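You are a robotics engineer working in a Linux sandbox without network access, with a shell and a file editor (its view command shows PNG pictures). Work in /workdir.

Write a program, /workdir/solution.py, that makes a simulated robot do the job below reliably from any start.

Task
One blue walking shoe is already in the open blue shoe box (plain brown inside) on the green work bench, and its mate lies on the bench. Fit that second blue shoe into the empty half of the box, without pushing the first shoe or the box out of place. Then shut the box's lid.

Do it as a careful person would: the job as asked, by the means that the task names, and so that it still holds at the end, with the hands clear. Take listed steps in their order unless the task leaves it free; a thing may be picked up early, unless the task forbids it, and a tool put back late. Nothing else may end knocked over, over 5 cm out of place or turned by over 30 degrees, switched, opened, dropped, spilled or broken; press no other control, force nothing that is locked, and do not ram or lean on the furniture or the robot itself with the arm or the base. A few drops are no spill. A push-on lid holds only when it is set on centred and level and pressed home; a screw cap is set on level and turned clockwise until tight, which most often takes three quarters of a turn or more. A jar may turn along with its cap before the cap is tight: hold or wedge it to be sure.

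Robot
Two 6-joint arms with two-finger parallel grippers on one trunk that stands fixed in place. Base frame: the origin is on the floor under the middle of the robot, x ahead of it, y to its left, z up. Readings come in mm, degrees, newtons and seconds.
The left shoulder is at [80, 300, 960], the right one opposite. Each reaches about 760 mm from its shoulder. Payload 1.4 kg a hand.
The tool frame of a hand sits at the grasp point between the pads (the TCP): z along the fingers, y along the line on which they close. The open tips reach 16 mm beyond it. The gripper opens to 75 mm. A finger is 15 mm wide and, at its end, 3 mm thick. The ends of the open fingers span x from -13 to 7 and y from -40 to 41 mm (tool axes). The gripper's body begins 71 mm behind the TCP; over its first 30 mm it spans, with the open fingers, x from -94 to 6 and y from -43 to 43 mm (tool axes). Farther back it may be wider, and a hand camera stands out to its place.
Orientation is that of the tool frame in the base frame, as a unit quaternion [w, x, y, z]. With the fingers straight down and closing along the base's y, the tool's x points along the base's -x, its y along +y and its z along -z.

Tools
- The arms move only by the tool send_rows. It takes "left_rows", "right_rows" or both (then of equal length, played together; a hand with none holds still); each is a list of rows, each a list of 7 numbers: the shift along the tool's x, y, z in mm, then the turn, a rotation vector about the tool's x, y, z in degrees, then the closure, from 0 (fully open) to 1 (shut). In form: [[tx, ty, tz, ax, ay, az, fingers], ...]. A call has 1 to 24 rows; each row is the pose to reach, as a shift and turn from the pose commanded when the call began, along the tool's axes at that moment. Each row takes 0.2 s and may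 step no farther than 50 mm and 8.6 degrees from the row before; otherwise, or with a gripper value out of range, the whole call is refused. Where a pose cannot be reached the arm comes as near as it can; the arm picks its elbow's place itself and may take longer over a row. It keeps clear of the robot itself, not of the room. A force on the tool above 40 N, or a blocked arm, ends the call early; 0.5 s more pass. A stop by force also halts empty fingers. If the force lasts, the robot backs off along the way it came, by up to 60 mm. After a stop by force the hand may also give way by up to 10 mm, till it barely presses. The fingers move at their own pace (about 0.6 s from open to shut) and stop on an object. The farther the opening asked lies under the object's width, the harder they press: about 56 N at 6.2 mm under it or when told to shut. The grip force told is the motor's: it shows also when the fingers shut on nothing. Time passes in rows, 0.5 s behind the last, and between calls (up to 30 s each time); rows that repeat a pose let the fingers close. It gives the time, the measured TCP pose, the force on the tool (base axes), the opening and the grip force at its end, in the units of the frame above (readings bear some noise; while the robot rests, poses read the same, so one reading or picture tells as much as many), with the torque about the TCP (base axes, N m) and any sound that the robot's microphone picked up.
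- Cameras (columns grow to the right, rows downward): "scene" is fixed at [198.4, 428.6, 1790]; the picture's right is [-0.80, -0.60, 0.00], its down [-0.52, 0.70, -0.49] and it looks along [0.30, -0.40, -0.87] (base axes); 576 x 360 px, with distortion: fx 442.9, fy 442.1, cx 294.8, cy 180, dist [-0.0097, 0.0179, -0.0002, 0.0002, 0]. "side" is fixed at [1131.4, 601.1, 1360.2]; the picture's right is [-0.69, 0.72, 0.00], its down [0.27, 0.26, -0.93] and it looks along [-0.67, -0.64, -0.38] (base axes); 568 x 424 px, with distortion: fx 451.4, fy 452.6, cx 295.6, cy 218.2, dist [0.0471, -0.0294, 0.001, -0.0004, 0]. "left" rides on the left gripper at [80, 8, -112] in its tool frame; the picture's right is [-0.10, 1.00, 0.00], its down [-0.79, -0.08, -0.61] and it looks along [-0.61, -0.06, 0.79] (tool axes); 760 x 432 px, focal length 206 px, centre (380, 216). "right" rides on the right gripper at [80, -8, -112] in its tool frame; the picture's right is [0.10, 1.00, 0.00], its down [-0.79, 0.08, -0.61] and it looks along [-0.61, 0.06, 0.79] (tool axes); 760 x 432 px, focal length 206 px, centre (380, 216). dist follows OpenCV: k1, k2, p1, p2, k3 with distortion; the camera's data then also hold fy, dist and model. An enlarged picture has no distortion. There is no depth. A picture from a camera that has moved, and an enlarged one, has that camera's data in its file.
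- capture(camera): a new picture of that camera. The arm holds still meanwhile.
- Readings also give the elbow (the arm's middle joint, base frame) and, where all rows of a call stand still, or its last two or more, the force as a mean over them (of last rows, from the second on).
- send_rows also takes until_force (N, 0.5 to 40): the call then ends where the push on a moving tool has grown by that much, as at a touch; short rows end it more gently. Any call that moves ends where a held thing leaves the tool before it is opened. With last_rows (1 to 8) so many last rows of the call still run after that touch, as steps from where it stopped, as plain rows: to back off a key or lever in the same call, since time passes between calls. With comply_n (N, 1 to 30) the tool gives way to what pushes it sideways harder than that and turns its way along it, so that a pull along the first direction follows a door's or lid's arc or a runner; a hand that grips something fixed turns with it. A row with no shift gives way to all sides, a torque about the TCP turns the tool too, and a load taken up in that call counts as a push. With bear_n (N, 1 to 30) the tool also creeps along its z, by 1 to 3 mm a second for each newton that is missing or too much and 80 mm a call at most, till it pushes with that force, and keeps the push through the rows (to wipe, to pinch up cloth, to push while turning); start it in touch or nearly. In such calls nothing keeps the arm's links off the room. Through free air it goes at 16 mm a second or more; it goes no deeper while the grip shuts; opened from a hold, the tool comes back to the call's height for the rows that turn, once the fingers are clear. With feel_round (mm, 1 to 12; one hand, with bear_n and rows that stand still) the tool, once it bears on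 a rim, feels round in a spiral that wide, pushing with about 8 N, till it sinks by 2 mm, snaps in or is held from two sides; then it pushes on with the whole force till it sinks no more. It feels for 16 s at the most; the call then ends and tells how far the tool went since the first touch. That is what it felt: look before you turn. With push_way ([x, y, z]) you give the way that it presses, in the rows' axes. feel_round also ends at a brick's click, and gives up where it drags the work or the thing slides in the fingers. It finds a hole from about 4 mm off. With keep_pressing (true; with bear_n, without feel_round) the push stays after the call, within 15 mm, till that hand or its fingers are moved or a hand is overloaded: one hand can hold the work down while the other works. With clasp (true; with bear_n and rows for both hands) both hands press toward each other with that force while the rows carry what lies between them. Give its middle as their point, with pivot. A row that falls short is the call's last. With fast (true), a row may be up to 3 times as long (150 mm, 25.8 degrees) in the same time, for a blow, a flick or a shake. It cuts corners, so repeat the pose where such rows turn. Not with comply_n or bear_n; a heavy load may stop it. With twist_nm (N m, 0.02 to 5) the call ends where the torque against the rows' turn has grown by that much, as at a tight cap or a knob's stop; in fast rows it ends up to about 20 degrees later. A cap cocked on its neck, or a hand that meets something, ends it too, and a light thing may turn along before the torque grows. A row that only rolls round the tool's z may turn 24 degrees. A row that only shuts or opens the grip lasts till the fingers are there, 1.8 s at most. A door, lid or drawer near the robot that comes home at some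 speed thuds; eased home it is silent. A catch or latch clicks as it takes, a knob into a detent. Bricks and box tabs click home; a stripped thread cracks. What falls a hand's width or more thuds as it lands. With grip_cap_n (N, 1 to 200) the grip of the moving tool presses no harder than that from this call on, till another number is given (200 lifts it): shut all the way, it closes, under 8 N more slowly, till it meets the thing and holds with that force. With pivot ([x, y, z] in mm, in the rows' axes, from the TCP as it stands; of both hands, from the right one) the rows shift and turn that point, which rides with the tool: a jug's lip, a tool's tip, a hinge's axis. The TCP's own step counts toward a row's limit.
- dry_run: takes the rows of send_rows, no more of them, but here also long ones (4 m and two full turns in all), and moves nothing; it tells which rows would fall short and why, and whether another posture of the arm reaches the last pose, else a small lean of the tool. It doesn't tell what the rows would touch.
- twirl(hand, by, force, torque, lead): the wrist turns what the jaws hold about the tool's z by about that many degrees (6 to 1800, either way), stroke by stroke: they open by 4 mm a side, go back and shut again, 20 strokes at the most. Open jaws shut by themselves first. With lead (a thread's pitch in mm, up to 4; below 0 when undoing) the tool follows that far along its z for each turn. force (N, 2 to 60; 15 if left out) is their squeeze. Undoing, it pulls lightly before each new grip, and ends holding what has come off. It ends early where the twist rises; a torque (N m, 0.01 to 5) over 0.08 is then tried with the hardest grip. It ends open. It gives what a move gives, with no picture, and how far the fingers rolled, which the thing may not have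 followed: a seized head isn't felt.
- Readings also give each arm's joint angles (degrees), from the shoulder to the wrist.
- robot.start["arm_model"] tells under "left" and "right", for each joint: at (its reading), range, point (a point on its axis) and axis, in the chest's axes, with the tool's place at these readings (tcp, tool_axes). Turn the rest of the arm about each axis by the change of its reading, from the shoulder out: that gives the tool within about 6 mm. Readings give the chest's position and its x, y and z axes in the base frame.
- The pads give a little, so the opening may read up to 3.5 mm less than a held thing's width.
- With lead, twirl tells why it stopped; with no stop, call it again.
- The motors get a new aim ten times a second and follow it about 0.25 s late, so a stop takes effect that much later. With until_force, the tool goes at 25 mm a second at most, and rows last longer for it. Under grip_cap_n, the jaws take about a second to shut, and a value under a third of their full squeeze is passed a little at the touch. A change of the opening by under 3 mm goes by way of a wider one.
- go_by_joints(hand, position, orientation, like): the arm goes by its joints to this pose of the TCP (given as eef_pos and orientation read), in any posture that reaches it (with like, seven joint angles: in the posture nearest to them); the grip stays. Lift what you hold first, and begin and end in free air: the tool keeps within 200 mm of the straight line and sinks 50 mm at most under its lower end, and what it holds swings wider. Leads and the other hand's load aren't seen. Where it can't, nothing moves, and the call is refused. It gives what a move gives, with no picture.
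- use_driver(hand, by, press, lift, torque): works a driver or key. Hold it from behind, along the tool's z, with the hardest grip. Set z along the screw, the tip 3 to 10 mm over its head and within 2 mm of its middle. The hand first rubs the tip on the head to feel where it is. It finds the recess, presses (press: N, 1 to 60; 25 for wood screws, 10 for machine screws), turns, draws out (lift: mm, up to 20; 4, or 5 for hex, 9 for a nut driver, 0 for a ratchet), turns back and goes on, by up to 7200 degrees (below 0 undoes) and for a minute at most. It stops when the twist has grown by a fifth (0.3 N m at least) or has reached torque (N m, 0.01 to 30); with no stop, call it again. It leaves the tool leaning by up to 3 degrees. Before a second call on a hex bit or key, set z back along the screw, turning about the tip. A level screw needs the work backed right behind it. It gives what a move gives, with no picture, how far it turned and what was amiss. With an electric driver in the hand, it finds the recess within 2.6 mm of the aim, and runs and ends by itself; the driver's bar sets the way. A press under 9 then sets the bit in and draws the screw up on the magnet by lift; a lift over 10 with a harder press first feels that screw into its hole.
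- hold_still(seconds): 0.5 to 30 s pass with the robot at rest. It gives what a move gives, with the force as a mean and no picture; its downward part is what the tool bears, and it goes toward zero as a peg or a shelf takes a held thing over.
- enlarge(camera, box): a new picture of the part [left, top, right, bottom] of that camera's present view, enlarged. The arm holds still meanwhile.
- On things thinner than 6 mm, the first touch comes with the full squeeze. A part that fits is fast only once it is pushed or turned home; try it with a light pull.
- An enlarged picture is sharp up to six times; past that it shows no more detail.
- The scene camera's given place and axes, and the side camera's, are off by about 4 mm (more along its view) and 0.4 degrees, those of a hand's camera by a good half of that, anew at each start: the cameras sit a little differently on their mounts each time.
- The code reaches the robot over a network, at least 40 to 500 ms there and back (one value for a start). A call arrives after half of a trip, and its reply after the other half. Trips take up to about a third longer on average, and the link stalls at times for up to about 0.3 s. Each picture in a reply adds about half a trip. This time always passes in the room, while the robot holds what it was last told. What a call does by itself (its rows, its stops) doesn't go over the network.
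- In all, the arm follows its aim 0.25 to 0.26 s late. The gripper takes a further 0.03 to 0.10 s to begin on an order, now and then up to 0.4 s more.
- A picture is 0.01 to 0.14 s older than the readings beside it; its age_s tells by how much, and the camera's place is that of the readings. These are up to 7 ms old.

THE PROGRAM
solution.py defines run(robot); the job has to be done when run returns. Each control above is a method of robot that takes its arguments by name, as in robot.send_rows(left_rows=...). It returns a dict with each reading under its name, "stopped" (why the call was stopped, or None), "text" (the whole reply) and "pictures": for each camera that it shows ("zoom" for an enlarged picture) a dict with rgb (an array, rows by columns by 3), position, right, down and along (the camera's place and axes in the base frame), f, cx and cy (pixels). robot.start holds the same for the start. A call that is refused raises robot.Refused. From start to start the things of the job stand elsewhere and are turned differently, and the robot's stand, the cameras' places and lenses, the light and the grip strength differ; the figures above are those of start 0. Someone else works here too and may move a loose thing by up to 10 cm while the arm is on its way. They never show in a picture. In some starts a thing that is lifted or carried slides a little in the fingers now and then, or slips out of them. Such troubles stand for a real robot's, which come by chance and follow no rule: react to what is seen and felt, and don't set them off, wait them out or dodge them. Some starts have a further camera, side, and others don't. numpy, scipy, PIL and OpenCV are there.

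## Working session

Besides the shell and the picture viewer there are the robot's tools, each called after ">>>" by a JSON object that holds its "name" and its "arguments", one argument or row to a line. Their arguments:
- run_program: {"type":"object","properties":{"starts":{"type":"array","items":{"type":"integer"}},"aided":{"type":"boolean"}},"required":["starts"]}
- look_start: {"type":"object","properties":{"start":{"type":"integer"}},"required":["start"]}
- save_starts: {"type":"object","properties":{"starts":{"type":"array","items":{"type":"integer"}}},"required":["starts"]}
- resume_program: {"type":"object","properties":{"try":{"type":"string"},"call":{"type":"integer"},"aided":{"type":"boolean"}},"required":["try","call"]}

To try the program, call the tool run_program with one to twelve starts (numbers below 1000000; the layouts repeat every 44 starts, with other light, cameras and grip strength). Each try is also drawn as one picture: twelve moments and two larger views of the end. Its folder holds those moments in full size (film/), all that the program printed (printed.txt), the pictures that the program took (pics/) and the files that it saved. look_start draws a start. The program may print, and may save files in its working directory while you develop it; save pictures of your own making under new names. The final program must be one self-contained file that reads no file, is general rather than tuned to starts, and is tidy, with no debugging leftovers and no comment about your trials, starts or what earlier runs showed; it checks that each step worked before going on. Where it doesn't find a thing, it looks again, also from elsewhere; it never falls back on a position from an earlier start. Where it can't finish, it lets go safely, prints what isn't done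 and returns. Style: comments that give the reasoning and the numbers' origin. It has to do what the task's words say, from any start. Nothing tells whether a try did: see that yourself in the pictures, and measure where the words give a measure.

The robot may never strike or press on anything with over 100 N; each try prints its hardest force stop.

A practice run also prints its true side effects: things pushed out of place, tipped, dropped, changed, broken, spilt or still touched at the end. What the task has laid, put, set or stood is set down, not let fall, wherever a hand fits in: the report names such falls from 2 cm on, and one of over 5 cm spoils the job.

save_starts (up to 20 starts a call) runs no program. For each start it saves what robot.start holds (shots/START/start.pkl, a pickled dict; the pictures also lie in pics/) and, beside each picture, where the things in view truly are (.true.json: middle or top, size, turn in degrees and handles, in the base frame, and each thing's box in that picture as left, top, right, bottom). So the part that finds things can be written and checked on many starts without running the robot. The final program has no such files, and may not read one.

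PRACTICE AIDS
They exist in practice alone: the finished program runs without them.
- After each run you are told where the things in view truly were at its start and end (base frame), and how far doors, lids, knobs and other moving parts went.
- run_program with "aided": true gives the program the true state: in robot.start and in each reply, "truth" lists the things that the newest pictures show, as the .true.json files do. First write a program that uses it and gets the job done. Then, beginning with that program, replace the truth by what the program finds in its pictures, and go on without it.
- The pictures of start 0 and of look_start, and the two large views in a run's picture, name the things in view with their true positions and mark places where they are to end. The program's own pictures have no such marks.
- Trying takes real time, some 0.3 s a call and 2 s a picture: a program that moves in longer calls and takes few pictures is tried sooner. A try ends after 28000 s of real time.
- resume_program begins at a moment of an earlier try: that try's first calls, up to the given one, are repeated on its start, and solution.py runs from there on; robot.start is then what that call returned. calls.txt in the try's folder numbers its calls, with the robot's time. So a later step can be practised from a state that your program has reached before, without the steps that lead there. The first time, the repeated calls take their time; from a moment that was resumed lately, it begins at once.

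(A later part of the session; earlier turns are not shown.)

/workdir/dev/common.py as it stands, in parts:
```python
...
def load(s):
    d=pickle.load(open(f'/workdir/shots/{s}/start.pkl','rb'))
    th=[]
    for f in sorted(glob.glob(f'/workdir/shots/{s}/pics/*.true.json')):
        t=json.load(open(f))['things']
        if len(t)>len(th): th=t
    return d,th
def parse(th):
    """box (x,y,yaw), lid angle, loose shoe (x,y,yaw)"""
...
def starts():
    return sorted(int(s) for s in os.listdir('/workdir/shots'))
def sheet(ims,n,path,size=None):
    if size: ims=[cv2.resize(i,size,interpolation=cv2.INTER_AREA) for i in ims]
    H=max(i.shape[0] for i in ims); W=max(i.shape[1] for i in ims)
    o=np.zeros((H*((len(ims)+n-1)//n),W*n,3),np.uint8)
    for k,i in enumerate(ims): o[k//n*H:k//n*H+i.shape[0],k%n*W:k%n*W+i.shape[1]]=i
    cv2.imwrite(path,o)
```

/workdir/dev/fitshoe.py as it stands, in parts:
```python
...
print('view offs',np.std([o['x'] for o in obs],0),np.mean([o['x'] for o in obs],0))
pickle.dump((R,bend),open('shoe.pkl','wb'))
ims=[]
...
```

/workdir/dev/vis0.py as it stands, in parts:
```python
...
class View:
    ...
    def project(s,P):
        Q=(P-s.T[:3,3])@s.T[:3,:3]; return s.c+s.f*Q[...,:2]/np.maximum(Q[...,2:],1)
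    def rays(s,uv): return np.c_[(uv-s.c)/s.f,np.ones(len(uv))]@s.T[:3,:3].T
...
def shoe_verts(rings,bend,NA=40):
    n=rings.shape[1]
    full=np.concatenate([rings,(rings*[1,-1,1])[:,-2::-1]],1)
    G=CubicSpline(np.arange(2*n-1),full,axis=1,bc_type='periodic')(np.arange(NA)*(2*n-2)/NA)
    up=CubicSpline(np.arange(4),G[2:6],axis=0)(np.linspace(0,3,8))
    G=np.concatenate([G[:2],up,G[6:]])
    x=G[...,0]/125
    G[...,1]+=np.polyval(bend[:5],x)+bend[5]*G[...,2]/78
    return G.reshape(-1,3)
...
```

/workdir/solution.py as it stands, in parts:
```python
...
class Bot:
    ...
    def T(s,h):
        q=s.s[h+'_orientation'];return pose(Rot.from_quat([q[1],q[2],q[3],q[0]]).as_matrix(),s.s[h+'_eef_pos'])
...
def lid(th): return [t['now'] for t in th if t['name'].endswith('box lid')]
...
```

View /tmp/b.png

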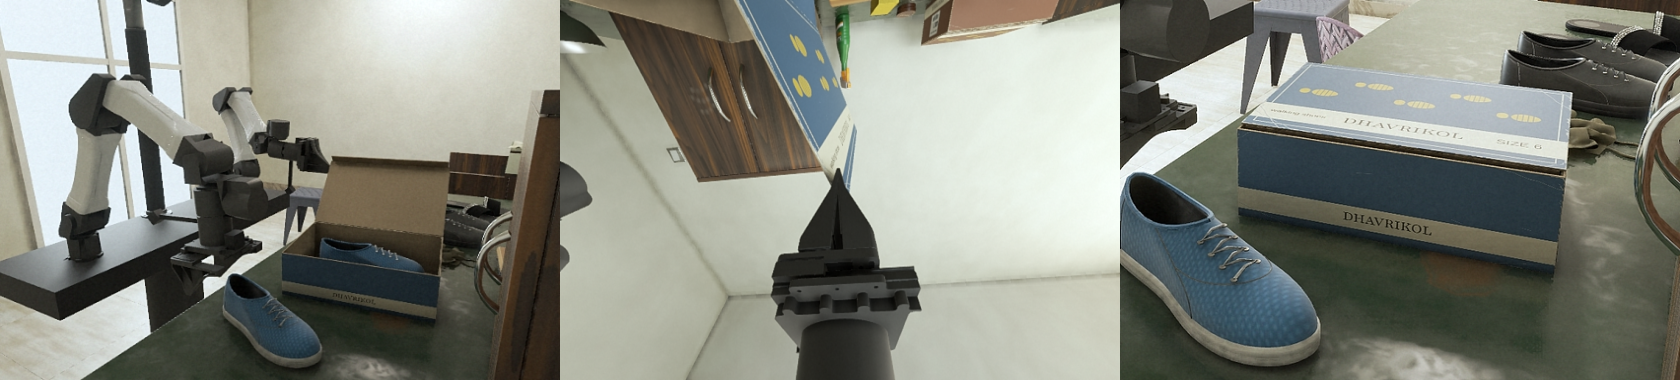

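```bash
cd /workdir/dev; mkdir -p src
cat > src/a_geometry.py <<'EOF'
"""Put the second blue shoe into the empty half of the shoe box and shut the lid.

Shapes of the box and the shoes are fitted to the camera pictures.  The same fit tells how far the
cameras and hands are from where they are read.  The shoe is pinched by the wall of its collar.  The
arms are short, so a planner chooses hand and pinch, and has the shoe turned on the bench or handed
over where no single pinch serves.  A fingertip then swings the lid over.  Units: mm and degrees.
"""
import itertools

import cv2
import numpy as np
from scipy.interpolate import CubicSpline
from scipy.ndimage import gaussian_filter1d, maximum_filter1d
from scipy.spatial import ConvexHull
from scipy.spatial.transform import Rotation


class Trouble(Exception):
    """A step of the job could not be done."""


# ---------------------------------------------------------------------------------------------
# Poses: 4 x 4 matrices.  All helpers take stacks of them as well.
# ---------------------------------------------------------------------------------------------

X, Y, Z = np.eye(3)
inverse = np.linalg.inv


def length(vectors):
    return np.linalg.norm(vectors, axis=-1)


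def shift(vector):
    vector = np.asarray(vector, float)
    pose = np.tile(np.eye(4), vector.shape[:-1] + (1, 1))
    pose[..., :3, 3] = vector
    return pose


def turn(vector):
    """The pose that turns by a rotation vector."""
    vector = np.asarray(vector, float)
    pose = shift(np.zeros_like(vector))
    matrices = Rotation.from_rotvec(vector.reshape(-1, 3), degrees=True).as_matrix()
    pose[..., :3, :3] = matrices.reshape(vector.shape + (3,))
    return pose


def about(axis, angle):
    return turn(np.multiply.outer(angle, axis))


def turn_of(pose):
    return Rotation.from_matrix(pose[..., :3, :3]).as_rotvec(degrees=True)


def place_of(pose):
    return pose[..., :3, 3]


def tilt_of(pose):
    return np.degrees(np.arccos(np.clip(pose[..., 2, 2], -1, 1)))


def heading_of(pose):
    return np.degrees(np.arctan2(pose[..., 1, 0], pose[..., 0, 0]))


def apply(pose, points):
    return np.asarray(points, float) @ np.swapaxes(pose[..., :3, :3], -1, -2) + pose[..., None, :3, 3]


def turned_in_place(pose, vector):
    """The pose turned about its own origin by a rotation vector in the base's axes."""
    return shift(place_of(pose)) @ turn(vector) @ shift(-place_of(pose)) @ pose


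def between(first, last, count):
    """So many poses on the straight way from one pose to another, both included."""
    part = np.linspace(0, 1, count)
    swing = np.multiply.outer(part, turn_of(inverse(first) @ last))
    return shift(np.multiply.outer(part, place_of(last) - place_of(first))) @ first @ turn(swing)


def grid(*axes):
    return np.array(list(itertools.product(*axes)), float)


EOF
cat > src/b_shapes.py <<'EOF'
# ---------------------------------------------------------------------------------------------
# The things.  Their sizes were measured in enlarged pictures.
# ---------------------------------------------------------------------------------------------

BENCH_Z = 780.0

# Box frame: origin under its middle, x along it, the hinge on the +y side.
BOX_X, BOX_Y, BOX_H = 155.5, 111.0, 107.0       # half length, half width, height
CARD_THICKNESS = 4.0
BAND = (11.0, 36.0)                             # heights of the cream band round the blue walls
LID_DEPTH, FLAP_INSET, FLAP_DEPTH = 222.0, 6.0, 25.0
LID_OPEN = 150.0                                # where the hinge ends
LID_UPRIGHT = 100.0                             # the fold's friction holds the lid from 70 to 110
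LID_TIPPED = 52.0                               # well past that, so its own weight takes it home

# Shoe frame: origin under its middle, toe to +x.  Rings from the sole up to the collar's inner
# edge, each as x, half width and z at nine stations from the toe to the heel.
SHOE_RINGS = np.array([
@@RINGS@@
]).transpose(0, 2, 1)
SHOE_BEND = @@BEND@@     # the middle line's y: a polynomial in x / 125 ...
SHOE_LEAN = @@LEAN@@                               # ... plus so much of z
SHOE_MIDDLE = np.array([0.0, 0.0, 35.0])
RING_POINTS = 32

UNKNOWN, BLUE, WHITE, DARK, CARD, ROBOT = range(6)      # what a face looks like


def on_bench(x, y, heading):
    return shift(np.stack(np.broadcast_arrays(x, y, BENCH_Z), -1)) @ about(Z, heading)


def lid_frame(box, angle):
    """Origin in the hinge's middle; the lid lies along -y, and z points out of its blue face."""
    return box @ shift([0, BOX_Y, BOX_H + 1]) @ about(-X, angle)


class Mesh:
    """Triangles with a look for either side, and their edges with the faces that meet there."""

    def __init__(self, points, quads, fronts, backs):
        self.points = np.asarray(points, float)
        self.faces = np.asarray(quads)[:, [[0, 1, 2], [0, 2, 3]]].reshape(-1, 3)
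        self.front, self.back = np.repeat(fronts, 2), np.repeat(backs, 2)
        beside = {}
        for index, face in enumerate(self.faces):
            for edge in itertools.combinations(sorted(face), 2):
                beside.setdefault(edge, []).append(index)
        self.edges = np.array(list(beside))
        self.beside = np.array([(faces[0], faces[-1]) for faces in beside.values()])

    @classmethod
    def of_panels(cls, panels):
        corners, fronts, backs = zip(*panels)
        points, index = np.unique(np.reshape(corners, (-1, 3)), axis=0, return_inverse=True)
        return cls(points, index.reshape(-1, 4), fronts, backs)


def shoe_surface():
    """The right shoe as rings of points, from the bottom up."""
    closed = np.concatenate([SHOE_RINGS, (SHOE_RINGS * [1, -1, 1])[:, -2::-1]], axis=1)
    stations = np.linspace(0, 1, closed.shape[1])
    rings = CubicSpline(stations, closed, axis=1, bc_type="periodic")(np.arange(RING_POINTS) / RING_POINTS)
    upper = CubicSpline(np.arange(4), rings[2:6])(np.linspace(0, 3, 8))
    rings = np.concatenate([rings[:2], upper, rings[6:]])
    rings[..., 1] += np.polyval(SHOE_BEND, rings[..., 0] / 125) + SHOE_LEAN * rings[..., 2]
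    return rings


def shoe_mesh(rings):
    n = RING_POINTS
    sole = [(i, n - 1 - i, n - 2 - i, i + 1) for i in range(n // 2 - 1)]
    sides = [(j + i, j + (i + 1) % n, j + n + (i + 1) % n, j + n + i)
             for j in range(0, n * (len(rings) - 1), n) for i in range(n)]
    fronts = [WHITE] * (len(sole) + 2 * n) + [BLUE] * (len(sides) - 2 * n)
    return Mesh(rings.reshape(-1, 3), sole + sides, fronts, [DARK] * len(fronts))


def box_mesh():
    corners = [(-BOX_X, -BOX_Y), (BOX_X, -BOX_Y), (BOX_X, BOX_Y), (-BOX_X, BOX_Y)]
    heights = (0, *BAND, BOX_H)
    panels = [([(*corner, 0) for corner in corners[::-1]], BLUE, CARD)]
    for a, b in zip(corners, corners[1:] + corners[:1]):
        for low, high, look in zip(heights, heights[1:], (BLUE, WHITE, BLUE)):
            panels.append(([(*a, low), (*b, low), (*b, high), (*a, high)], look, CARD))
    return Mesh.of_panels(panels)


def lid_mesh():
    x, y, fold = BOX_X, -LID_DEPTH, FLAP_INSET - LID_DEPTH
    end = x - FLAP_INSET
    return Mesh.of_panels([
        ([(-x, y, 0), (x, y, 0), (x, 0, 0), (-x, 0, 0)], BLUE, CARD),
        ([(-end, fold, -FLAP_DEPTH), (end, fold, -FLAP_DEPTH), (end, fold, 0), (-end, fold, 0)], CARD, CARD)])


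SHOE_SURFACE = shoe_surface()
RIGHT_SHOE = shoe_mesh(SHOE_SURFACE)
LEFT_SHOE = shoe_mesh(SHOE_SURFACE[:, ::-1] * [1, -1, 1])
BOX, LID = box_mesh(), lid_mesh()

# For clearances, things at rest are blocks (low corner, high corner) and moving ones are balls.
WALL_BLOCKS = [((-BOX_X, -BOX_Y, 0), (BOX_X, CARD_THICKNESS - BOX_Y, BOX_H)),
               ((-BOX_X, BOX_Y - CARD_THICKNESS, 0), (BOX_X, BOX_Y, BOX_H)),
               ((-BOX_X, -BOX_Y, 0), (CARD_THICKNESS - BOX_X, BOX_Y, BOX_H)),
               ((BOX_X - CARD_THICKNESS, -BOX_Y, 0), (BOX_X, BOX_Y, BOX_H))]
LID_BLOCKS = [((-BOX_X, -LID_DEPTH, -2), (BOX_X, 0, 2)),
              ((-BOX_X, -LID_DEPTH, -FLAP_DEPTH), (BOX_X, FLAP_INSET - LID_DEPTH, 0))]
SHOE_BLOCKS = [((-125, -35, 0), (5, 33, 78)), ((0, -44, 0), (125, 44, 40)), ((0, -30, 0), (80, 30, 66))]
SHOE_BALLS = np.concatenate([
    np.c_[SHOE_SURFACE[1, :, :2] * [0.93, 0.8], np.full((RING_POINTS, 2), 9.0)],
    [(-95, 0, 48, 30), (-60, 0, 36, 33), (-15, 0, 42, 35), (25, 0, 35, 35), (60, 0, 29, 29), (95, 3, 25, 24)]])


EOF
cat > src/c_arm.py <<'EOF'
# ---------------------------------------------------------------------------------------------
# The arms.  Lengths and ranges are those of robot.start["arm_model"].  A posture is six angles,
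# counted alike for both arms: swing, shoulder, elbow, wrist pitch, wrist yaw and roll.
# ---------------------------------------------------------------------------------------------

SIDE = {"left": 1, "right": -1}
OTHER = {"left": "right", "right": "left"}
SHOULDER_OUT, UPPER_ARM, FOREARM, WRIST = 20.0, 264.0, 252.2, 74.0
ELBOW_STRAIGHT = 13.76
WRIST_TO_TCP = np.array([44.0, 0.0, 166.3])
# The elbow stops 14 degrees short of straight, where small steps would need large swings.
LOWEST = np.array([-120, -70, ELBOW_STRAIGHT + 14, -88, -88, -118])
HIGHEST = np.array([120, 118, 175, 88, 88, 118])
# Roughly how far the hand travels for a degree of each joint.
MM_PER_DEGREE = np.array([8.0, 8.0, 6.5, 4.5, 3.5, 2.5])
FULL_GAP = 75.0

# Balls (x, y, z, radius) that cover the hand, in the tool frame.  A finger is a wedge that widens
# toward -x; its y counts outward from its pad, and its first four balls are its tip.
FINGER_BALLS = np.array([(x, y, z, radius) for z, y, radius, xs in (
    (13, 1.5, 3.5, (-8, 1)), (2, 3, 5, (-13, -1)), (-12, 5, 6.5, (-24, -12, -1)),
    (-27, 8, 9, (-37, -20, -4)), (-45, 12, 12, (-52, -30, -6)), (-60, 13, 13, (-80, -56, -32, -6))) for x in xs])
BODY_BALLS = np.array([(x, y, -68, 13) for x in (-81, -56, -32, -6) for y in (-30, 30)]
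                      + [(-84, 0, -88, 18), (-8, 0, -68, 15)]
                      + [(-44, 0, z, 31) for z in (-95, -120, -145, -175)]
                      + [(x, 0, -120, 8) for x in range(-4, 70, 14)])       # the camera's stalk
FINGERS = 2 * len(FINGER_BALLS)         # an arm's balls begin with those of the fingers
FINGERTIPS = 8
TRUNK_BLOCKS = [((-110, -400, 0), (110, 400, 895)), ((-45, -35, 0), (25, 35, 2000))]


def arm_base(hand):
    return np.array([60.0, 300.0 * SIDE[hand], 960.0])


def arm_frames(hand, posture):
    """Poses of the shoulder, the elbow, the wrist's pitch and yaw joints, and the tool."""
    swing, lift, bend, pitch, yaw, roll = np.moveaxis(np.asarray(posture, float), -1, 0)
    shoulder = shift(arm_base(hand)) @ about(Z, swing) @ shift(SHOULDER_OUT * X) @ about(Y, lift)
    elbow = shoulder @ shift(UPPER_ARM * Z) @ about(Y, bend - ELBOW_STRAIGHT)
    wrist = elbow @ shift(FOREARM * Z) @ about(Y, pitch + ELBOW_STRAIGHT)
    palm = wrist @ shift(WRIST * Z)
    return shoulder, elbow, wrist, palm, palm @ about(-X, yaw) @ about(Z, roll) @ shift(WRIST_TO_TCP)


def tool_of(hand, posture):
    return arm_frames(hand, posture)[-1]


def posture_for(hand, tool):
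    """The elbow-up posture for a tool pose.  Out of reach, the elbow comes out straight."""
    axes = tool[..., :3, :3]
    x, y, z = np.moveaxis(place_of(tool) - axes @ WRIST_TO_TCP - arm_base(hand), -1, 0)
    swing = np.arctan2(y, x)
    axes = about(-Z, np.degrees(swing))[..., :3, :3] @ axes
    yaw = np.arcsin(np.clip(axes[..., 1, 2], -1, 1))
    roll = np.arctan2(axes[..., 1, 0], axes[..., 1, 1])
    slope = np.arctan2(axes[..., 0, 2], axes[..., 2, 2]) % (2 * np.pi)
    out, up = np.hypot(x, y) - SHOULDER_OUT - WRIST * np.sin(slope), z - WRIST * np.cos(slope)
    cosine = (out ** 2 + up ** 2 - UPPER_ARM ** 2 - FOREARM ** 2) / (2 * UPPER_ARM * FOREARM)
    bend = np.arccos(np.clip(cosine, -1, 1))
    lift = np.arctan2(out, up) - np.arctan2(FOREARM * np.sin(bend), UPPER_ARM + FOREARM * np.cos(bend))
    bend = bend + np.radians(ELBOW_STRAIGHT)
    return np.degrees(np.stack([swing, lift, bend, slope - lift - bend, yaw, roll], -1))


def slack_of(posture):
    """Degrees left to the nearest limit.  Near straight, the elbow's gain little reach, so count less."""
    return np.minimum((posture - LOWEST) * [1, 1, 0.45, 1, 1, 1], HIGHEST - posture).min(-1)


def travel(first, last):
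    return length((last - first) * MM_PER_DEGREE)


def moved_balls(pose, balls):
    centres = apply(pose, balls[:, :3])
    return np.concatenate([centres, np.broadcast_to(balls[:, 3:], centres.shape[:-1] + (1,))], -1)


def hand_balls(hand, gap):
    finger = FINGER_BALLS + [0, gap / 2, 0, 0]
    fingers = np.stack([finger, finger * [1, -1, 1, 1]], 1).reshape(-1, 4)
    return np.concatenate([fingers, BODY_BALLS, [(90, 8 * SIDE[hand], -119, 17)]])


def arm_balls(hand, posture, gap):
    """Balls that cover a whole arm, in the base frame."""
    shoulder, elbow, _, palm, tool = arm_frames(hand, posture)
    upper_arm = np.array([(0, 0, 110, 34), (0, 0, 180, 34), (0, 0, UPPER_ARM, 50)])
    forearm = np.array([(-45, 0, 45, 42), (-35, 0, 105, 30), (-23, 0, 155, 30), (-11, 0, 205, 32), (0, 0, FOREARM, 44)])
    yaw_motor = np.array([(-60.0, 0, -4, 41)])
    return np.concatenate([moved_balls(tool, hand_balls(hand, gap)), moved_balls(palm, yaw_motor),
                           moved_balls(elbow, forearm), moved_balls(shoulder, upper_arm)], -2)


EOF
cat > fillrings.py <<'EOF'
import pickle,re,numpy as np
R,b=pickle.load(open('shoe.pkl','rb'))
f=lambda v:'['+', '.join('%g'%(round(x*2)/2+0) for x in v)+']'
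txt='\n'.join('    ['+f(np.round(r[:,0]))+',\n     '+f(r[:,1])+', '+f(r[:,2])+'],' for r in R)
s=open('src/b_shapes.py').read()
s=re.sub(r'(SHOE_RINGS = np.array\(\[\n).*?(\n\]\).transpose)',lambda m:m[1]+txt+m[2],s,flags=re.S)
s=re.sub(r'SHOE_BEND = .*?#',('SHOE_BEND = '+str([round(float(x),1) for x in b[:5]])).ljust(48)+'#',s)
s=re.sub(r'SHOE_LEAN = .*?#',('SHOE_LEAN = %.3f'%(b[5]/78)).ljust(48)+'#',s)
open('src/b_shapes.py','w').write(s)
EOF
python3 fillrings.py; cat src/[a-c]*.py > sol.py; python3 -c "
from sol import *
from common import *
np.set_printoptions(suppress=True,precision=1,linewidth=200)
q=np.array([[10,20,100,30,15,-40.],[0,27,93,60,0,0]]);print(posture_for('left',tool_of('left',q)),arm_balls('left',q,30).shape)
# wall shape
from scipy.interpolate import griddata
for sg in (1,-1):
    P=SHOE_SURFACE[2:10].reshape(-1,3);P=P[P[:,1]*sg>3]
    for z in (35,45,55,64): print(sg,z,griddata(P[:,[0,2]],P[:,1],[(x,z) for x in (-100,-85,-70,-55,-40,-25)]))
for s in starts():
    d,th=load(s); b,l,g=parse(th); br=[t for t in th if t['name']=='sole brush']; dr=[t for t in th if t['name']=='right bench drawer']
    if br and dr: print(s,dr[0]['handles'][0][:2],br[0]['centre'][:2],end=' | ')
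ims=[]
from vis0 import View
for s,c in ((7,'scene'),(24,'side'),(4,'scene')):
    d,th=load(s);v=View(d['pictures'][c]);im=v.rgb[:,:,::-1].copy()
    for h in SIDE:
        j=d[h+'_joint angles'];g=SIDE[h];B=arm_balls(h,np.array([-g*j[0],j[1],j[3],j[4],g*(j[5]-90),-g*j[6]]),75)
        for b in B: cv2.circle(im,tuple(np.int32(v.project(b[:3]))),int(b[3]*v.f/((b[:3]-v.T[:3,3])@v.T[:3,2])),(0,255,255),1)
    for lo,hi in TRUNK_BLOCKS:
        for z in (895,1200) if hi[2]>1000 else (895,): cv2.polylines(im,[np.int32(v.project(np.array([(lo[0],lo[1],z),(hi[0],lo[1],z),(hi[0],hi[1],z),(lo[0],hi[1],z)],float)))],True,(0,0,255))
    ims.append(im)
sheet(ims,3,'/tmp/a.png')
"
```

```text
[[ 10.  20. 100.  30.  15. -40.]
 [  0.  27.  93.  60.   0.   0.]] (2, 64, 4)
1 35 [26.5 29.3 29.4 28.6 28.4 29.3]
1 45 [26.1 29.2 29.7 29.6 29.  29.6]
1 55 [25.  28.2 29.2 29.2 28.7 28.2]
1 64 [22.8 25.6 26.4 26.5 25.8 24.2]
-1 35 [-29.4 -32.6 -32.9 -32.3 -32.1 -32.7]
-1 45 [-28.3 -31.7 -32.5 -32.5 -31.9 -32.3]
-1 55 [-26.4 -30.  -31.3 -31.5 -30.9 -30.2]
-1 64 [-23.6 -26.8 -27.8 -28.  -27.4 -25.6]
0 [469.0, -187.0] [754.0, -380.0] | 1 [269.0, -337.0] [600.0, -598.0] | 2 [319.0, -287.0] [596.0, -480.0] | 4 [269.0, -387.0] [504.0, -580.0] | 5 [319.0, -337.0] [539.0, -530.0] | 7 [319.0, -387.0] [650.0, -464.0] | 8 [319.0, -337.0] [698.0, -530.0] | 9 [269.0, -287.0] [600.0, -548.0] | 10 [319.0, -287.0] [650.0, -543.0] | 12 [319.0, -287.0] [593.0, -480.0] | 13 [319.0, -337.0] [650.0, -479.0] | 14 [269.0, -287.0] [600.0, -445.0] | 15 [269.0, -387.0] [600.0, -475.0] | 16 [369.0, -337.0] [700.0, -396.0] | 17 [269.0, -337.0] [600.0, -403.0] | 19 [319.0, -337.0] [650.0, -636.0] | 20 [319.0, -337.0] [650.0, -465.0] | 21 [369.0, -287.0] [700.0, -405.0] | 22 [319.0, -287.0] [650.0, -570.0] | 23 [369.0, -387.0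] [615.0, -580.0] | 24 [369.0, -287.0] [700.0, -429.0] | 25 [269.0, -387.0] [600.0, -482.0] | 26 [319.0, -387.0] [549.0, -580.0] | 27 [319.0, -337.0] [588.0, -530.0] | 28 [369.0, -337.0] [700.0, -488.0] | 29 [319.0, -287.0] [650.0, -526.0] | 30 [319.0, -337.0] [618.0, -530.0] | 31 [369.0, -287.0] [700.0, -411.0] | 
```

View /tmp/a.png

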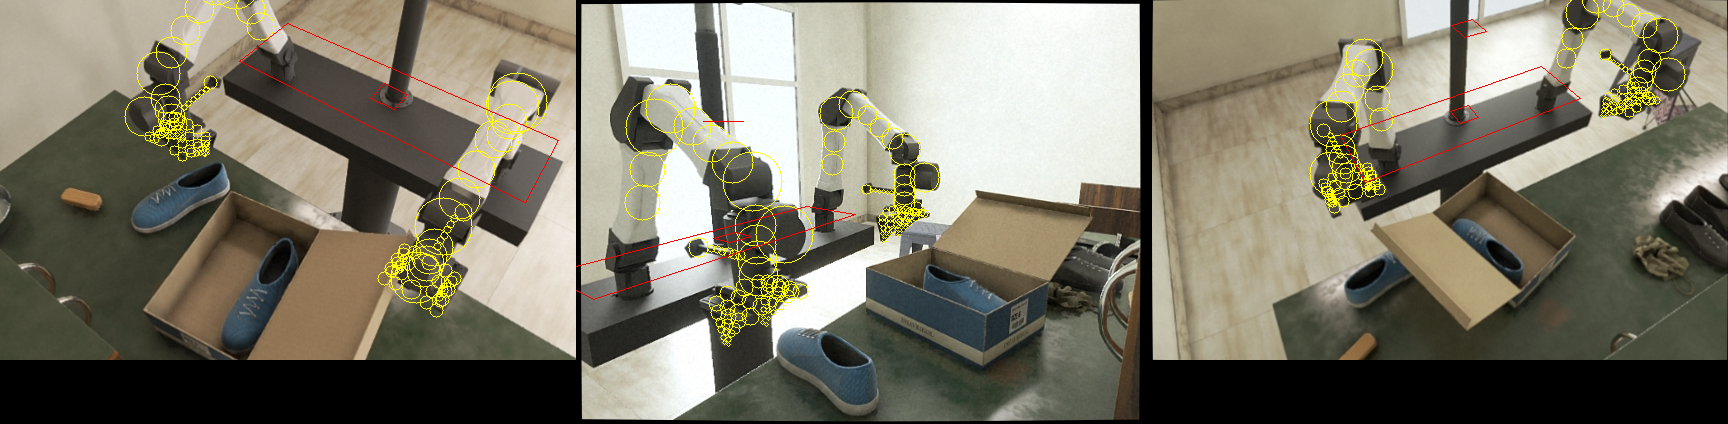

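```bash
cd /workdir/dev; python3 -c "
from common import *
from vis0 import *
d,_=load(7);v=View(d['pictures']['scene']);r=v.rays(np.array([(224,67),(263,17),(562,163),(523,232),(396,98)],float));e=v.T[:3,3]
for z in (860,880,895): print(z,np.round(e+r*((z-e[2])/r[:,2:]))[:,:2].tolist())
d,_=load(4);v=View(d['pictures']['scene']);r=v.rays(np.array([(1591-1152,112),(1545-1152,75),(1457-1152,118)],float));e=v.T[:3,3]
for z in (860,880,895): print(z,np.round(e+r*((z-e[2])/r[:,2:]))[:,:2].tolist())
"
cat > src/e_plan.py <<'EOF'
# ---------------------------------------------------------------------------------------------
# Room to move
# ---------------------------------------------------------------------------------------------

FREE_RADIUS = 740.0     # the bench's front, which the robot is stood up to, is free of tall things
LOW_THINGS = 36.0       # brushes and cloths lie about; only fingers and the shoe go lower than they
ROOMY = 25.0            # clearance on long moves: the arm strays by up to 2 cm from its path


class Room:
    """What an arm has to keep clear of."""

    def __init__(self, blocks, outline, balls=None):
        frames = np.array([frame for frame, group in blocks for _ in group])
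        corners = np.array([block for _, group in blocks for block in group], float)
        self.into = inverse(frames @ shift(corners.mean(1)))
        self.half = (corners[:, 1] - corners[:, 0]) / 2
        self.balls = balls
        # Furniture stands behind the work, so all within the hull of robot and work is free of it.
        ring = apply(about(Z, np.arange(0, 360, 20)), [FREE_RADIUS * X])[:, 0]
        self.fence = ConvexHull(np.concatenate([ring, outline])[:, :2]).equations

    def around(self, balls):
        """How far each ball is from touching anything but the bench."""
        centres = balls[..., :3].reshape(-1, 3)
        gap = ROOMY - (centres[:, :2] @ self.fence[:, :2].T + self.fence[:, 2]).max(1)
        for into, half in zip(self.into, self.half):
            outside = np.abs(apply(into, centres)) - half
            gap = np.minimum(gap, length(np.maximum(outside, 0)) + np.minimum(outside.max(1), 0))
        if self.balls is not None:
            others = self.balls[:, :3]
            squares = (centres ** 2).sum(1)[:, None] + (others ** 2).sum(1) - 2 * centres @ others.T
            gap = np.minimum(gap, (np.sqrt(np.abs(squares)) - self.balls[:, 3]).min(1))
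        return gap.reshape(balls.shape[:-1]) - balls[..., 3]

    def for_arm(self, hand, posture, gap):
        balls = arm_balls(hand, posture, gap)
        above = balls[..., 2] - balls[..., 3] - BENCH_Z
        above[..., FINGERS:] -= LOW_THINGS - 10
        return np.minimum(self.around(balls), above).min(-1)

    def for_shoe(self, shoe):
        return self.around(moved_balls(shoe, SHOE_BALLS)).min(-1)


def height_of(shoe):
    """Of the shoe's lowest point over the bench."""
    return apply(shoe, RIGHT_SHOE.points[::2])[..., 2].min(-1) - BENCH_Z


def shortfall(value, wanted, least):
    """A cost: nothing from `wanted` up, 1 at `least`, and out of the question below that."""
    return np.where(value < least, np.inf, (np.maximum(wanted - value, 0) / (wanted - least)) ** 2)


def pose_cost(room, hand, tools, gap, wanted=ROOMY, least=4.0):
    """How hard it is for the arm to stand at these tool poses."""
    postures = posture_for(hand, tools)
    cost = shortfall(slack_of(postures), 16, 2)
    reached = np.isfinite(cost)
    if reached.any():
        cost[reached] += 2 * shortfall(room.for_arm(hand, postures[reached], gap), wanted, least)
    return cost


def joint_steps(first, last, step):
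    return np.linspace(first, last, int(travel(first, last) / step) + 2)


def find_way(clearance, first, last, random):
    """The postures of a short way that keeps clear, straight in the joints from one to the next."""
    ends = np.array([first, last])
    at_ends = clearance(ends)

    def is_free(a, b, margin):
        for step in (90, 14):
            steps = joint_steps(a, b, step)
            # An end may lie close to something; the way then has to draw away from it.
            near_end = (at_ends - 1.5 + 0.08 * travel(steps[:, None], ends)).min(1)
            if (clearance(steps) < np.minimum(margin, near_end)).any():
                return False
        return True

    for margin, spread in ((ROOMY, 120), (ROOMY, 250), (0.6 * ROOMY, 200), (0.3 * ROOMY, 250)):
        if is_free(first, last, margin):
            return [first, last]
        stops = first + random.uniform(-0.1, 1.1, (900, 1)).clip(0, 1) * (last - first)
        stops += random.normal(size=stops.shape) * random.uniform(15, spread, (900, 1)) / MM_PER_DEGREE
        stops = stops[slack_of(stops) > 4]
        stops = stops[clearance(stops) > margin]
        stops = stops[np.argsort(travel(first, stops) + travel(stops, last))][:160]
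        outward, inward = [], []
        for stop in stops:
            leaves, arrives = is_free(first, stop, margin), is_free(stop, last, margin)
            if leaves and arrives:
                return [first, stop, last]
            outward += [stop] * leaves
            inward += [stop] * arrives
        pairs = sorted(itertools.product(outward, inward),
                       key=lambda pair: travel(first, pair[0]) + travel(*pair) + travel(pair[1], last))
        for a, b in pairs[:400]:
            if is_free(a, b, margin):
                return [first, a, b, last]
    raise Trouble("there is no free way for the arm")


# ---------------------------------------------------------------------------------------------
# Ways to hold the shoe and to bring it into the box
# ---------------------------------------------------------------------------------------------

PINCH_GAP = 38.0        # open so far, the inner finger goes down the middle of the 46 mm opening
RELEASE_GAP = 24.0
ABOVE_PINCH = 58.0      # from here the fingertips clear the collar by 15 mm


def wall_pinch(wall, facing, slope, x):
    """The tool, in the shoe's frame, with the collar's left (1) or right (-1) wall between its pads.

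    The hand's camera is toward the heel (facing 0) or the toe (180), and the hand slopes that way.
    """
    # The wall stands 28 mm from the middle, 14 mm under its edge, and leans in a little.
    at = shift([x, 28 * wall - 1, 52])
    return at @ about(X, 7 * wall) @ about(Z, facing) @ about(Y, 180 - slope)


PINCH_KINDS = np.concatenate([
    grid((1, -1), (0,), (-15, 0, 15, 25, 35, 45, 52), (-52, -72)),
    grid((1, -1), (180,), (-15, 0, 15, 25, 35, 43), (-58, -38))])
PINCHES = np.array([wall_pinch(*kind) for kind in PINCH_KINDS])


def above(shoe, pinch):
    """Where the tool waits before it comes down over the collar."""
    return shoe @ shift(ABOVE_PINCH * Z) @ pinch


def pinch_cost(room, hand, shoe):
    """For each pinch, how hard it is to take the shoe up, or to set it down, at this pose."""
    shoe = shoe[..., None, :, :]
    return np.maximum(pose_cost(room, hand, shoe @ PINCHES, PINCH_GAP),
                      pose_cost(room, hand, above(shoe, PINCHES), PINCH_GAP))


def leaned_out(hand, tool, angle):
    """The tool turned about its TCP so that the wrist comes nearer to the shoulder: more reach."""
    axis = np.cross(tool[..., :3, 2], place_of(tool) - arm_base(hand))
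    return turned_in_place(tool, axis * (angle / length(axis))[..., None])


# The way down into the box: the shoe's place along the box and its lean at the bottom, and the same
# where it passes the rim.  Higher up the arm reaches less far, so it may have to lean the shoe.
DESCENTS = np.array([row for row in grid((-10, 0, 10), (0, 5), (-25, -12, 0, 12, 25), (0, 8, 16, 24, 32))
                     if row[3] >= row[1]])
DESCENT_STEPS = 9
OVER_RIM = 24.0


def descent(room, hand, hold, goal):
    """The cost and the tool poses of the best way down to `goal`, for a shoe at `hold` in the tool."""
    part = np.linspace(1, 0, DESCENT_STEPS)
    along = DESCENTS[:, :1] + part * (DESCENTS[:, 2:3] - DESCENTS[:, :1])
    lean = DESCENTS[:, 1:2] + part * (DESCENTS[:, 3:4] - DESCENTS[:, 1:2])
    tools = leaned_out(hand, goal @ shift(along[..., None] * X) @ inverse(hold), lean)
    heights = CARD_THICKNESS + part * (BOX_H + OVER_RIM - CARD_THICKNESS)
    tools = shift((heights - height_of(tools @ hold))[..., None] * Z) @ tools
    postures = posture_for(hand, tools)
    cost = 1.5 * shortfall(slack_of(postures).min(1), 14, 0) + (np.abs(DESCENTS) / [100, 25, 250, 60]).sum(1)
    best = np.flatnonzero(np.isfinite(cost))
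    if len(best):
        cost[best] += 3 * shortfall(room.for_shoe(tools[best] @ hold).min(1), 11, 0)
        best = best[np.argsort(cost[best])[:12]]
        cost[best] += 3 * shortfall(room.for_arm(hand, postures[best], RELEASE_GAP).min(1), 18, 0)
        index = best[np.argmin(cost[best])]
        return cost[index], tools[index]
    return np.inf, None


EOF
sed -i 's/^TRUNK_BLOCKS = .*/TRUNK_BLOCKS = [((-85, -400, 0), (140, 400, 895)), ((-55, -30, 0), (10, 30, 2000))]    # beam and mast/' src/c_arm.py
cat src/[a-c]*.py src/e_plan.py > sol.py; cat > feas.py <<'EOF'
from sol import *
from common import *
import time
for s in starts():
    d,th=load(s); b,l,g=parse(th); box=on_bench(*b); first=box@shift([3,53,4]); shoe=on_bench(*g); lid=lid_frame(box,150)
    room=Room([(np.eye(4),TRUNK_BLOCKS),(box,WALL_BLOCKS),(lid,LID_BLOCKS),(first,SHOE_BLOCKS)],np.r_[apply(box,BOX.points),apply(lid,LID.points)])
    t=time.time();o='%2d %s %s'%(s,b,g)
    for h in SIDE:
        pk=pinch_cost(room,h,shoe)
        pl=np.array([min(descent(room,h,inverse(P),box@shift([0,-49,4])@about(Z,a))[0] for a in ((0,) if k[0]>0 else (180,))) for P,k in zip(PINCHES,PINCH_KINDS)])
        o+=' | %s pick %d/%.1f place %d/%.1f %s direct %.1f'%(h[0],np.isfinite(pk).sum(),pk.min(),np.isfinite(pl).sum(),pl.min(),PINCH_KINDS[pl.argmin()].astype(int).tolist() if pl.min()<99 else '',(pk+pl).min())
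    print(o.replace('. ',' ').replace('  ',' '))
print(time.time()-t)
EOF
python3 feas.py
```

```text
860 [[122.0, -453.0], [-134.0, -514.0], [-85.0, 432.0], [157.0, 425.0], [-52.0, 3.0]]
880 [[139.0, -434.0], [-111.0, -495.0], [-63.0, 430.0], [174.0, 423.0], [-31.0, 11.0]]
895 [[152.0, -421.0], [-93.0, -480.0], [-47.0, 429.0], [186.0, 422.0], [-15.0, 17.0]]
860 [[157.0, 418.0], [-97.0, 415.0], [-41.0, -11.0]]
880 [[173.0, 397.0], [-75.0, 393.0], [-21.0, -23.0]]
895 [[185.0, 380.0], [-59.0, 377.0], [-6.0, -32.0]]
 0 [645 181 142.] [ 576 -236 -118.] | l pick 0/inf place 11/0.4 [-1, 0, 52, -72] direct inf | r pick 4/0.4 place 0/inf direct inf
 1 [568 -85 21.] [ 498 -432 164.] | l pick 0/inf place 0/inf direct inf | r pick 6/0.0 place 18/0.1 [1, 0, 25, -72] direct 0.5
 2 [ 586  78 -177.] [ 483 -281 -161.] | l pick 0/inf place 18/0.4 [1, 180, 43, -38] direct inf | r pick 5/1.0 place 4/0.9 [-1, 0, 52, -72] direct inf
 3 [614 127 72.] [ 482 -175 -30.] | l pick 12/0.0 place 0/inf direct inf | r pick 27/0.0 place 0/inf direct inf
 4 [ 412 -128 -166.] [ 346 -435 101.] | l pick 0/inf place 32/0.3 [1, 180, 35, -38] direct inf | r pick 0/inf place 24/0.1 [1, 180, 15, -38] direct inf
 5 [488 -29 -53.] [ 424 -340 164.] | l pick 0/inf place 19/0.1 [1, 0, 25, -52] direct inf | r pick 20/0.0 place 48/0.2 [1, 0, 15, -52] direct 0.2
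 6 [569 368 125.] [675 -19  5.] | l pick 3/0.8 place 5/1.8 [1, 180, 43, -38] direct inf | r pick 8/0.0 place 0/inf direct inf
 7 [599 -7  9.] [ 509 -271 -23.] | l pick 0/inf place 4/1.2 [1, 0, 52, -72] direct inf | r pick 25/0.0 place 13/0.1 [1, 0, 35, -72] direct 0.1
 8 [626 38 24.] [ 525 -335  -6.] | l pick 0/inf place 0/inf direct inf | r pick 24/0.0 place 8/0.3 [1, 0, 35, -72] direct 0.3
 9 [516 -26  8.] [ 386 -429  49.] | l pick 0/inf place 12/0.6 [1, 0, 45, -72] direct inf | r pick 46/0.0 place 20/0.1 [1, 0, 15, -72] direct 0.1
10 [611 13  9.] [ 534 -299  25.] | l pick 0/inf place 5/0.9 [1, 0, 52, -72] direct inf | r pick 24/0.0 place 11/0.2 [1, 0, 35, -72] direct 0.2
11 [495 37 -8.] [ 383 -243 -53.] | l pick 14/0.0 place 19/0.1 [1, 0, 25, -72] direct 0.1 | r pick 42/0.0 place 21/0.1 [1, 0, 25, -72] direct 0.1
12 [567 56 -29.] [ 438 -221  5.] | l pick 0/inf place 16/0.1 [1, 0, 25, -72] direct inf | r pick 28/0.0 place 13/1.0 [1, 0, 52, -72] direct 1.0
13 [506 39 -86.] [ 479 -208 180.] | l pick 0/inf place 26/0.1 [1, 0, 15, -72] direct inf | r pick 16/0.0 place 24/0.3 [1, 180, 35, -38] direct 0.3
14 [567 34 -9.] [ 388 -243  49.] | l pick 0/inf place 14/0.1 [1, 0, 35, -72] direct inf | r pick 28/0.0 place 14/0.2 [1, 0, 35, -72] direct 0.2
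15 [525 -56 -7.] [ 510 -330 -167.] | l pick 0/inf place 11/0.4 [1, 0, 45, -72] direct inf | r pick 16/0.0 place 22/0.1 [1, 0, 15, -72] direct 0.4
16 [617 56 -19.] [ 588 -267  87.] | l pick 0/inf place 13/0.1 [1, 0, 35, -72] direct inf | r pick 0/inf place 7/0.8 [1, 0, 45, -72] direct inf
17 [600 62 175.] [ 450 -194 177.] | l pick 0/inf place 14/0.4 [-1, 0, 52, -72] direct inf | r pick 0/inf place 2/2.6 [-1, 0, 52, -72] direct inf
18 [489 -4  3.] [ 445 -281 -79.] | l pick 2/1.8 place 16/0.1 [1, 0, 35, -72] direct 2.2 | r pick 38/0.0 place 22/0.1 [1, 0, 15, -72] direct 0.1
19 [ 649 -139 -175.] [ 516 -425 -71.] | l pick 0/inf place 2/1.8 [-1, 0, 52, -72] direct inf | r pick 0/inf place 11/0.4 [-1, 0, 52, -72] direct inf
20 [ 509  10 -171.] [ 471 -328 -84.] | l pick 0/inf place 22/0.2 [1, 180, 35, -38] direct inf | r pick 0/inf place 16/0.4 [-1, 0, 52, -72] direct inf
21 [665 135 -7.] [ 609 -256 -11.] | l pick 0/inf place 10/0.3 [1, 0, 35, -72] direct inf | r pick 20/0.0 place 0/inf direct inf
22 [604 -46 46.] [ 461 -394  99.] | l pick 0/inf place 0/inf direct inf | r pick 22/0.0 place 11/0.3 [1, 0, 35, -72] direct 1.1
23 [ 514  7 -171.] [ 478 -349 142.] | l pick 0/inf place 21/0.2 [1, 180, 35, -38] direct inf | r pick 4/0.2 place 15/0.4 [-1, 0, 52, -72] direct 2.0
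24 [587 97 -14.] [ 490 -212 163.] | l pick 0/inf place 16/0.1 [1, 0, 35, -72] direct inf | r pick 16/0.0 place 7/0.7 [1, 0, 45, -72] direct inf
25 [493 -57 -7.] [ 449 -396 112.] | l pick 0/inf place 14/0.2 [1, 0, 35, -72] direct inf | r pick 16/0.0 place 23/0.1 [1, 0, 15, -72] direct 0.4
26 [ 454 -122 -90.] [ 486 -366 -14.] | l pick 0/inf place 18/0.1 [1, 0, 35, -72] direct inf | r pick 20/0.0 place 36/0.1 [1, 180, 15, -38] direct 0.4
27 [606 35 174.] [ 426 -399  58.] | l pick 0/inf place 14/0.4 [-1, 0, 52, -72] direct inf | r pick 48/0.0 place 4/1.6 [-1, 0, 52, -72] direct 3.0
28 [ 672  1 -168.] [ 589 -248 157.] | l pick 0/inf place 7/0.5 [-1, 0, 52, -72] direct inf | r pick 0/inf place 6/0.4 [-1, 0, 52, -72] direct inf
29 [ 530  59 -123.] [ 517 -330 -162.] | l pick 0/inf place 47/0.3 [1, 180, 35, -58] direct inf | r pick 16/0.0 place 14/0.4 [-1, 0, 52, -72] direct 0.5
30 [655 -15 118.] [ 415 -384 -131.] | l pick 0/inf place 2/2.7 [-1, 0, 52, -72] direct inf | r pick 12/0.0 place 0/inf direct inf
31 [665 60 25.] [ 528 -280 -47.] | l pick 2/1.0 place 0/inf direct inf | r pick 27/0.0 place 6/0.5 [1, 0, 45, -72] direct 0.5
0.49379873275756836
```

```bash
cd /workdir/dev; python3 - <<'EOF'
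import re
s=open('src/c_arm.py').read()
s=re.sub(r'TRUNK_BLOCKS = .*','TRUNK_BLOCKS = [((-100, -430, 0), (170, 430, 875)), ((-65, -30, 0), (0, 30, 2000))]    # beam and mast',s)
open('src/c_arm.py','w').write(s)
s=open('src/e_plan.py').read()
a=s.index('def wall_pinch');
s=s[:a]+'''WALL_LEAN = 7.0         # the collar's wall leans in by this much where the pads meet it


def wall_pinch(wall, facing, slope, x, lean):
    """The tool, in the shoe's frame, with the collar's left (1) or right (-1) wall between its pads.

    The hand's camera is toward the heel (facing 0) or the toe (180), and the hand slopes that way.
    It leans over the opening by `lean`.
    """
    # 14 mm under its edge, the wall stands 28 mm from the middle.
    return shift([x, 28 * wall - 1, 52]) @ about(X, lean * wall) @ about(Z, facing) @ about(Y, 180 - slope)


# A hand that leans more than the wall reaches farther; the shoe rocks into line as the pads close.
PINCH_KINDS = np.concatenate([
    grid((1, -1), (0,), (-15, 0, 15, 25, 35, 45, 52), (-52, -72), (WALL_LEAN, 22)),
    grid((1, -1), (180,), (-15, 0, 15, 25, 35, 43), (-58, -38), (WALL_LEAN, 22))])
PINCHES = np.array([wall_pinch(*kind) for kind in PINCH_KINDS])
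HOLDS = inverse([wall_pinch(*kind[:4], WALL_LEAN) for kind in PINCH_KINDS])     # the shoe in the tool's frame
PINCH_DRAWBACK = 0.6 * (PINCH_KINDS[:, 4] > WALL_LEAN) + 0.4 * (PINCH_KINDS[:, 2] < 0)


def above(shoe, pinch):
    """Where the tool waits before it comes down over the collar."""
    return shoe @ shift(ABOVE_PINCH * Z) @ pinch


def pinch_cost(room, hand, shoe, pinches):
    """For each pinch, how hard it is to take the shoe up, or to set it down, at this pose."""
    shoe = shoe[..., None, :, :]
    return np.maximum(pose_cost(room, hand, shoe @ pinches, PINCH_GAP),
                      pose_cost(room, hand, above(shoe, pinches), PINCH_GAP))


def outward_axis(hand, tool):
    """Turned about this axis through its TCP, the tool reaches farther: the wrist nears the shoulder."""
    axis = np.cross(tool[..., :3, 2], place_of(tool) - arm_base(hand))
    return axis / length(axis)[..., None]


# Ways down into the box: the shoe's roll, then its place along the box and its lean at the bottom,
# and the same over the rim.  Higher up the arm reaches less far, so it may have to lean more there.
DESCENTS = np.array([row for row in grid((0, 9, 18), (-10, 0, 10), (0, 5), (-24, -12, 0, 12, 24), (0, 8, 16, 26))
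                     if row[4] >= row[2]])
DESCENT_DRAWBACK = (np.abs(DESCENTS) / [22, 100, 25, 250, 60]).sum(1)
DESCENT_STEPS = 9
OVER_RIM = 24.0


def descent(room, hand, hold, goal):
    """The cost and the tool poses of the best way down to `goal`, for a shoe at `hold` in the tool."""
    level = goal @ inverse(hold)
    outward = outward_axis(hand, level)
    sideways = goal[:3, 0] * np.sign(goal[:3, 0] @ outward)
    roll, low_place, low_lean, high_place, high_lean = DESCENTS.T[:, :, None, None]
    part = np.linspace(1, 0, DESCENT_STEPS)[:, None]
    tools = shift((low_place + part * (high_place - low_place)) * goal[:3, 0]) @ level
    tools = turned_in_place(tools, roll * sideways + (low_lean + part * (high_lean - low_lean)) * outward)
    postures = posture_for(hand, tools[:, -1])
    usable = slack_of(postures) > 0
    if not usable.any():
        return np.inf, None
    tools = tools[usable]
    heights = CARD_THICKNESS + part * (BOX_H + OVER_RIM - CARD_THICKNESS)
    tools = shift((heights - height_of(tools @ hold)[..., None]) * Z) @ tools
    postures = posture_for(hand, tools)
    cost = DESCENT_DRAWBACK[usable] + 1.5 * shortfall(slack_of(postures).min(1), 14, 0)
    best = np.argsort(cost)[:90]
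    if not np.isfinite(cost[best[0]]):
        return np.inf, None
    cost[best] += 3 * shortfall(room.for_shoe(tools[best] @ hold).min(1), 11, 0)
    best = best[np.argsort(cost[best])[:20]]
    cost[best] += 3 * shortfall(room.for_arm(hand, postures[best], RELEASE_GAP).min(1), 18, 0)
    index = best[np.argmin(cost[best])]
    return cost[index], tools[index]


'''
s=s.replace("by 15 mm\n\n\nWALL","by 15 mm\nWALL")
open('src/e_plan.py','w').write(s)
EOF
cat src/[a-c]*.py src/e_plan.py > sol.py; cat > feas.py <<'EOF'
from sol import *
from common import *
import time
for s,la in [(0,150),(2,150),(3,150),(3,100),(6,150),(16,150),(21,150),(24,150),(27,150),(30,150),(30,100),(4,100),(17,100),(19,100),(20,100),(28,100)]:
    d,th=load(s); b,l,g=parse(th); box=on_bench(*b); first=box@shift([3,53,4]); shoe=on_bench(*g); lid=lid_frame(box,la)
    room=Room([(np.eye(4),TRUNK_BLOCKS),(box,WALL_BLOCKS),(lid,LID_BLOCKS),(first,SHOE_BLOCKS)],np.r_[apply(box,BOX.points),apply(lid,LID.points)])
    t=time.time();o='%2d %d'%(s,la)
    for h in SIDE:
        pk=pinch_cost(room,h,shoe,PINCHES)+PINCH_DRAWBACK
        pl=np.repeat([min(descent(room,h,H,box@shift([0,-49,4])@about(Z,a))[0] for a in (0,180)) for H in HOLDS[::2]],2)
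        o+=' | %s pick %d/%.1f %s place %d/%.1f %s direct %.1f'%(h[0],np.isfinite(pk).sum(),pk.min(),PINCH_KINDS[pk.argmin()].astype(int).tolist() if pk.min()<99 else '',np.isfinite(pl).sum(),pl.min(),PINCH_KINDS[pl.argmin(),:4].astype(int).tolist() if pl.min()<99 else '',(pk+pl).min())
    print(o.replace(', ',','))
print(time.time()-t)
EOF
OMP_NUM_THREADS=1 python3 feas.py
```

```text
 0 150 | l pick 0/inf  place 52/0.4 [-1,0,52,-72] direct inf | r pick 7/0.4 [1,180,43,-38,7] place 0/inf  direct inf
 2 150 | l pick 0/inf  place 48/0.4 [1,180,43,-38] direct inf | r pick 5/1.0 [1,180,15,-38,7] place 22/0.9 [-1,0,52,-72] direct inf
 3 150 | l pick 24/0.0 [1,0,45,-52,7] place 0/inf  direct inf | r pick 52/0.0 [1,0,0,-52,7] place 0/inf  direct inf
 3 100 | l pick 24/0.0 [1,0,45,-52,7] place 0/inf  direct inf | r pick 52/0.0 [1,0,0,-52,7] place 0/inf  direct inf
 6 150 | l pick 5/0.8 [1,0,52,-72,7] place 94/1.3 [-1,0,45,-72] direct 2.7 | r pick 16/0.0 [-1,0,45,-72,7] place 0/inf  direct inf
16 150 | l pick 0/inf  place 36/0.1 [1,0,35,-72] direct inf | r pick 15/0.6 [-1,0,0,-72,22] place 28/0.8 [1,0,45,-72] direct 2.7
21 150 | l pick 0/inf  place 26/0.3 [1,0,35,-72] direct inf | r pick 40/0.0 [1,0,25,-52,7] place 8/3.6 [1,0,52,-72] direct 4.3
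24 150 | l pick 0/inf  place 44/0.1 [1,0,35,-72] direct inf | r pick 32/0.0 [1,180,25,-58,7] place 28/0.7 [1,0,45,-72] direct 1.8
27 150 | l pick 0/inf  place 40/0.4 [-1,0,52,-72] direct inf | r pick 81/0.0 [1,0,0,-52,7] place 18/1.1 [-1,0,52,-72] direct 2.4
30 150 | l pick 0/inf  place 12/2.7 [-1,0,52,-72] direct inf | r pick 21/0.0 [1,180,43,-38,7] place 0/inf  direct inf
30 100 | l pick 0/inf  place 12/2.7 [-1,0,52,-72] direct inf | r pick 52/0.0 [1,180,0,-58,7] place 0/inf  direct inf
 4 100 | l pick 0/inf  place 82/0.3 [1,180,35,-38] direct inf | r pick 39/0.0 [1,180,0,-38,7] place 76/0.1 [1,180,15,-38] direct 0.1
17 100 | l pick 0/inf  place 44/0.4 [-1,0,52,-72] direct inf | r pick 36/0.0 [1,180,15,-58,7] place 14/1.4 [-1,0,52,-72] direct inf
19 100 | l pick 0/inf  place 12/1.0 [-1,0,52,-72] direct inf | r pick 20/0.0 [-1,0,15,-52,7] place 40/0.4 [-1,0,52,-72] direct 1.4
20 100 | l pick 0/inf  place 60/0.2 [1,180,35,-38] direct inf | r pick 48/0.0 [1,0,0,-52,7] place 68/0.4 [-1,0,52,-72] direct 0.7
28 100 | l pick 0/inf  place 22/0.5 [-1,0,52,-72] direct inf | r pick 14/0.0 [1,180,43,-58,7] place 24/0.4 [-1,0,52,-72] direct inf
1.4412798881530762
```

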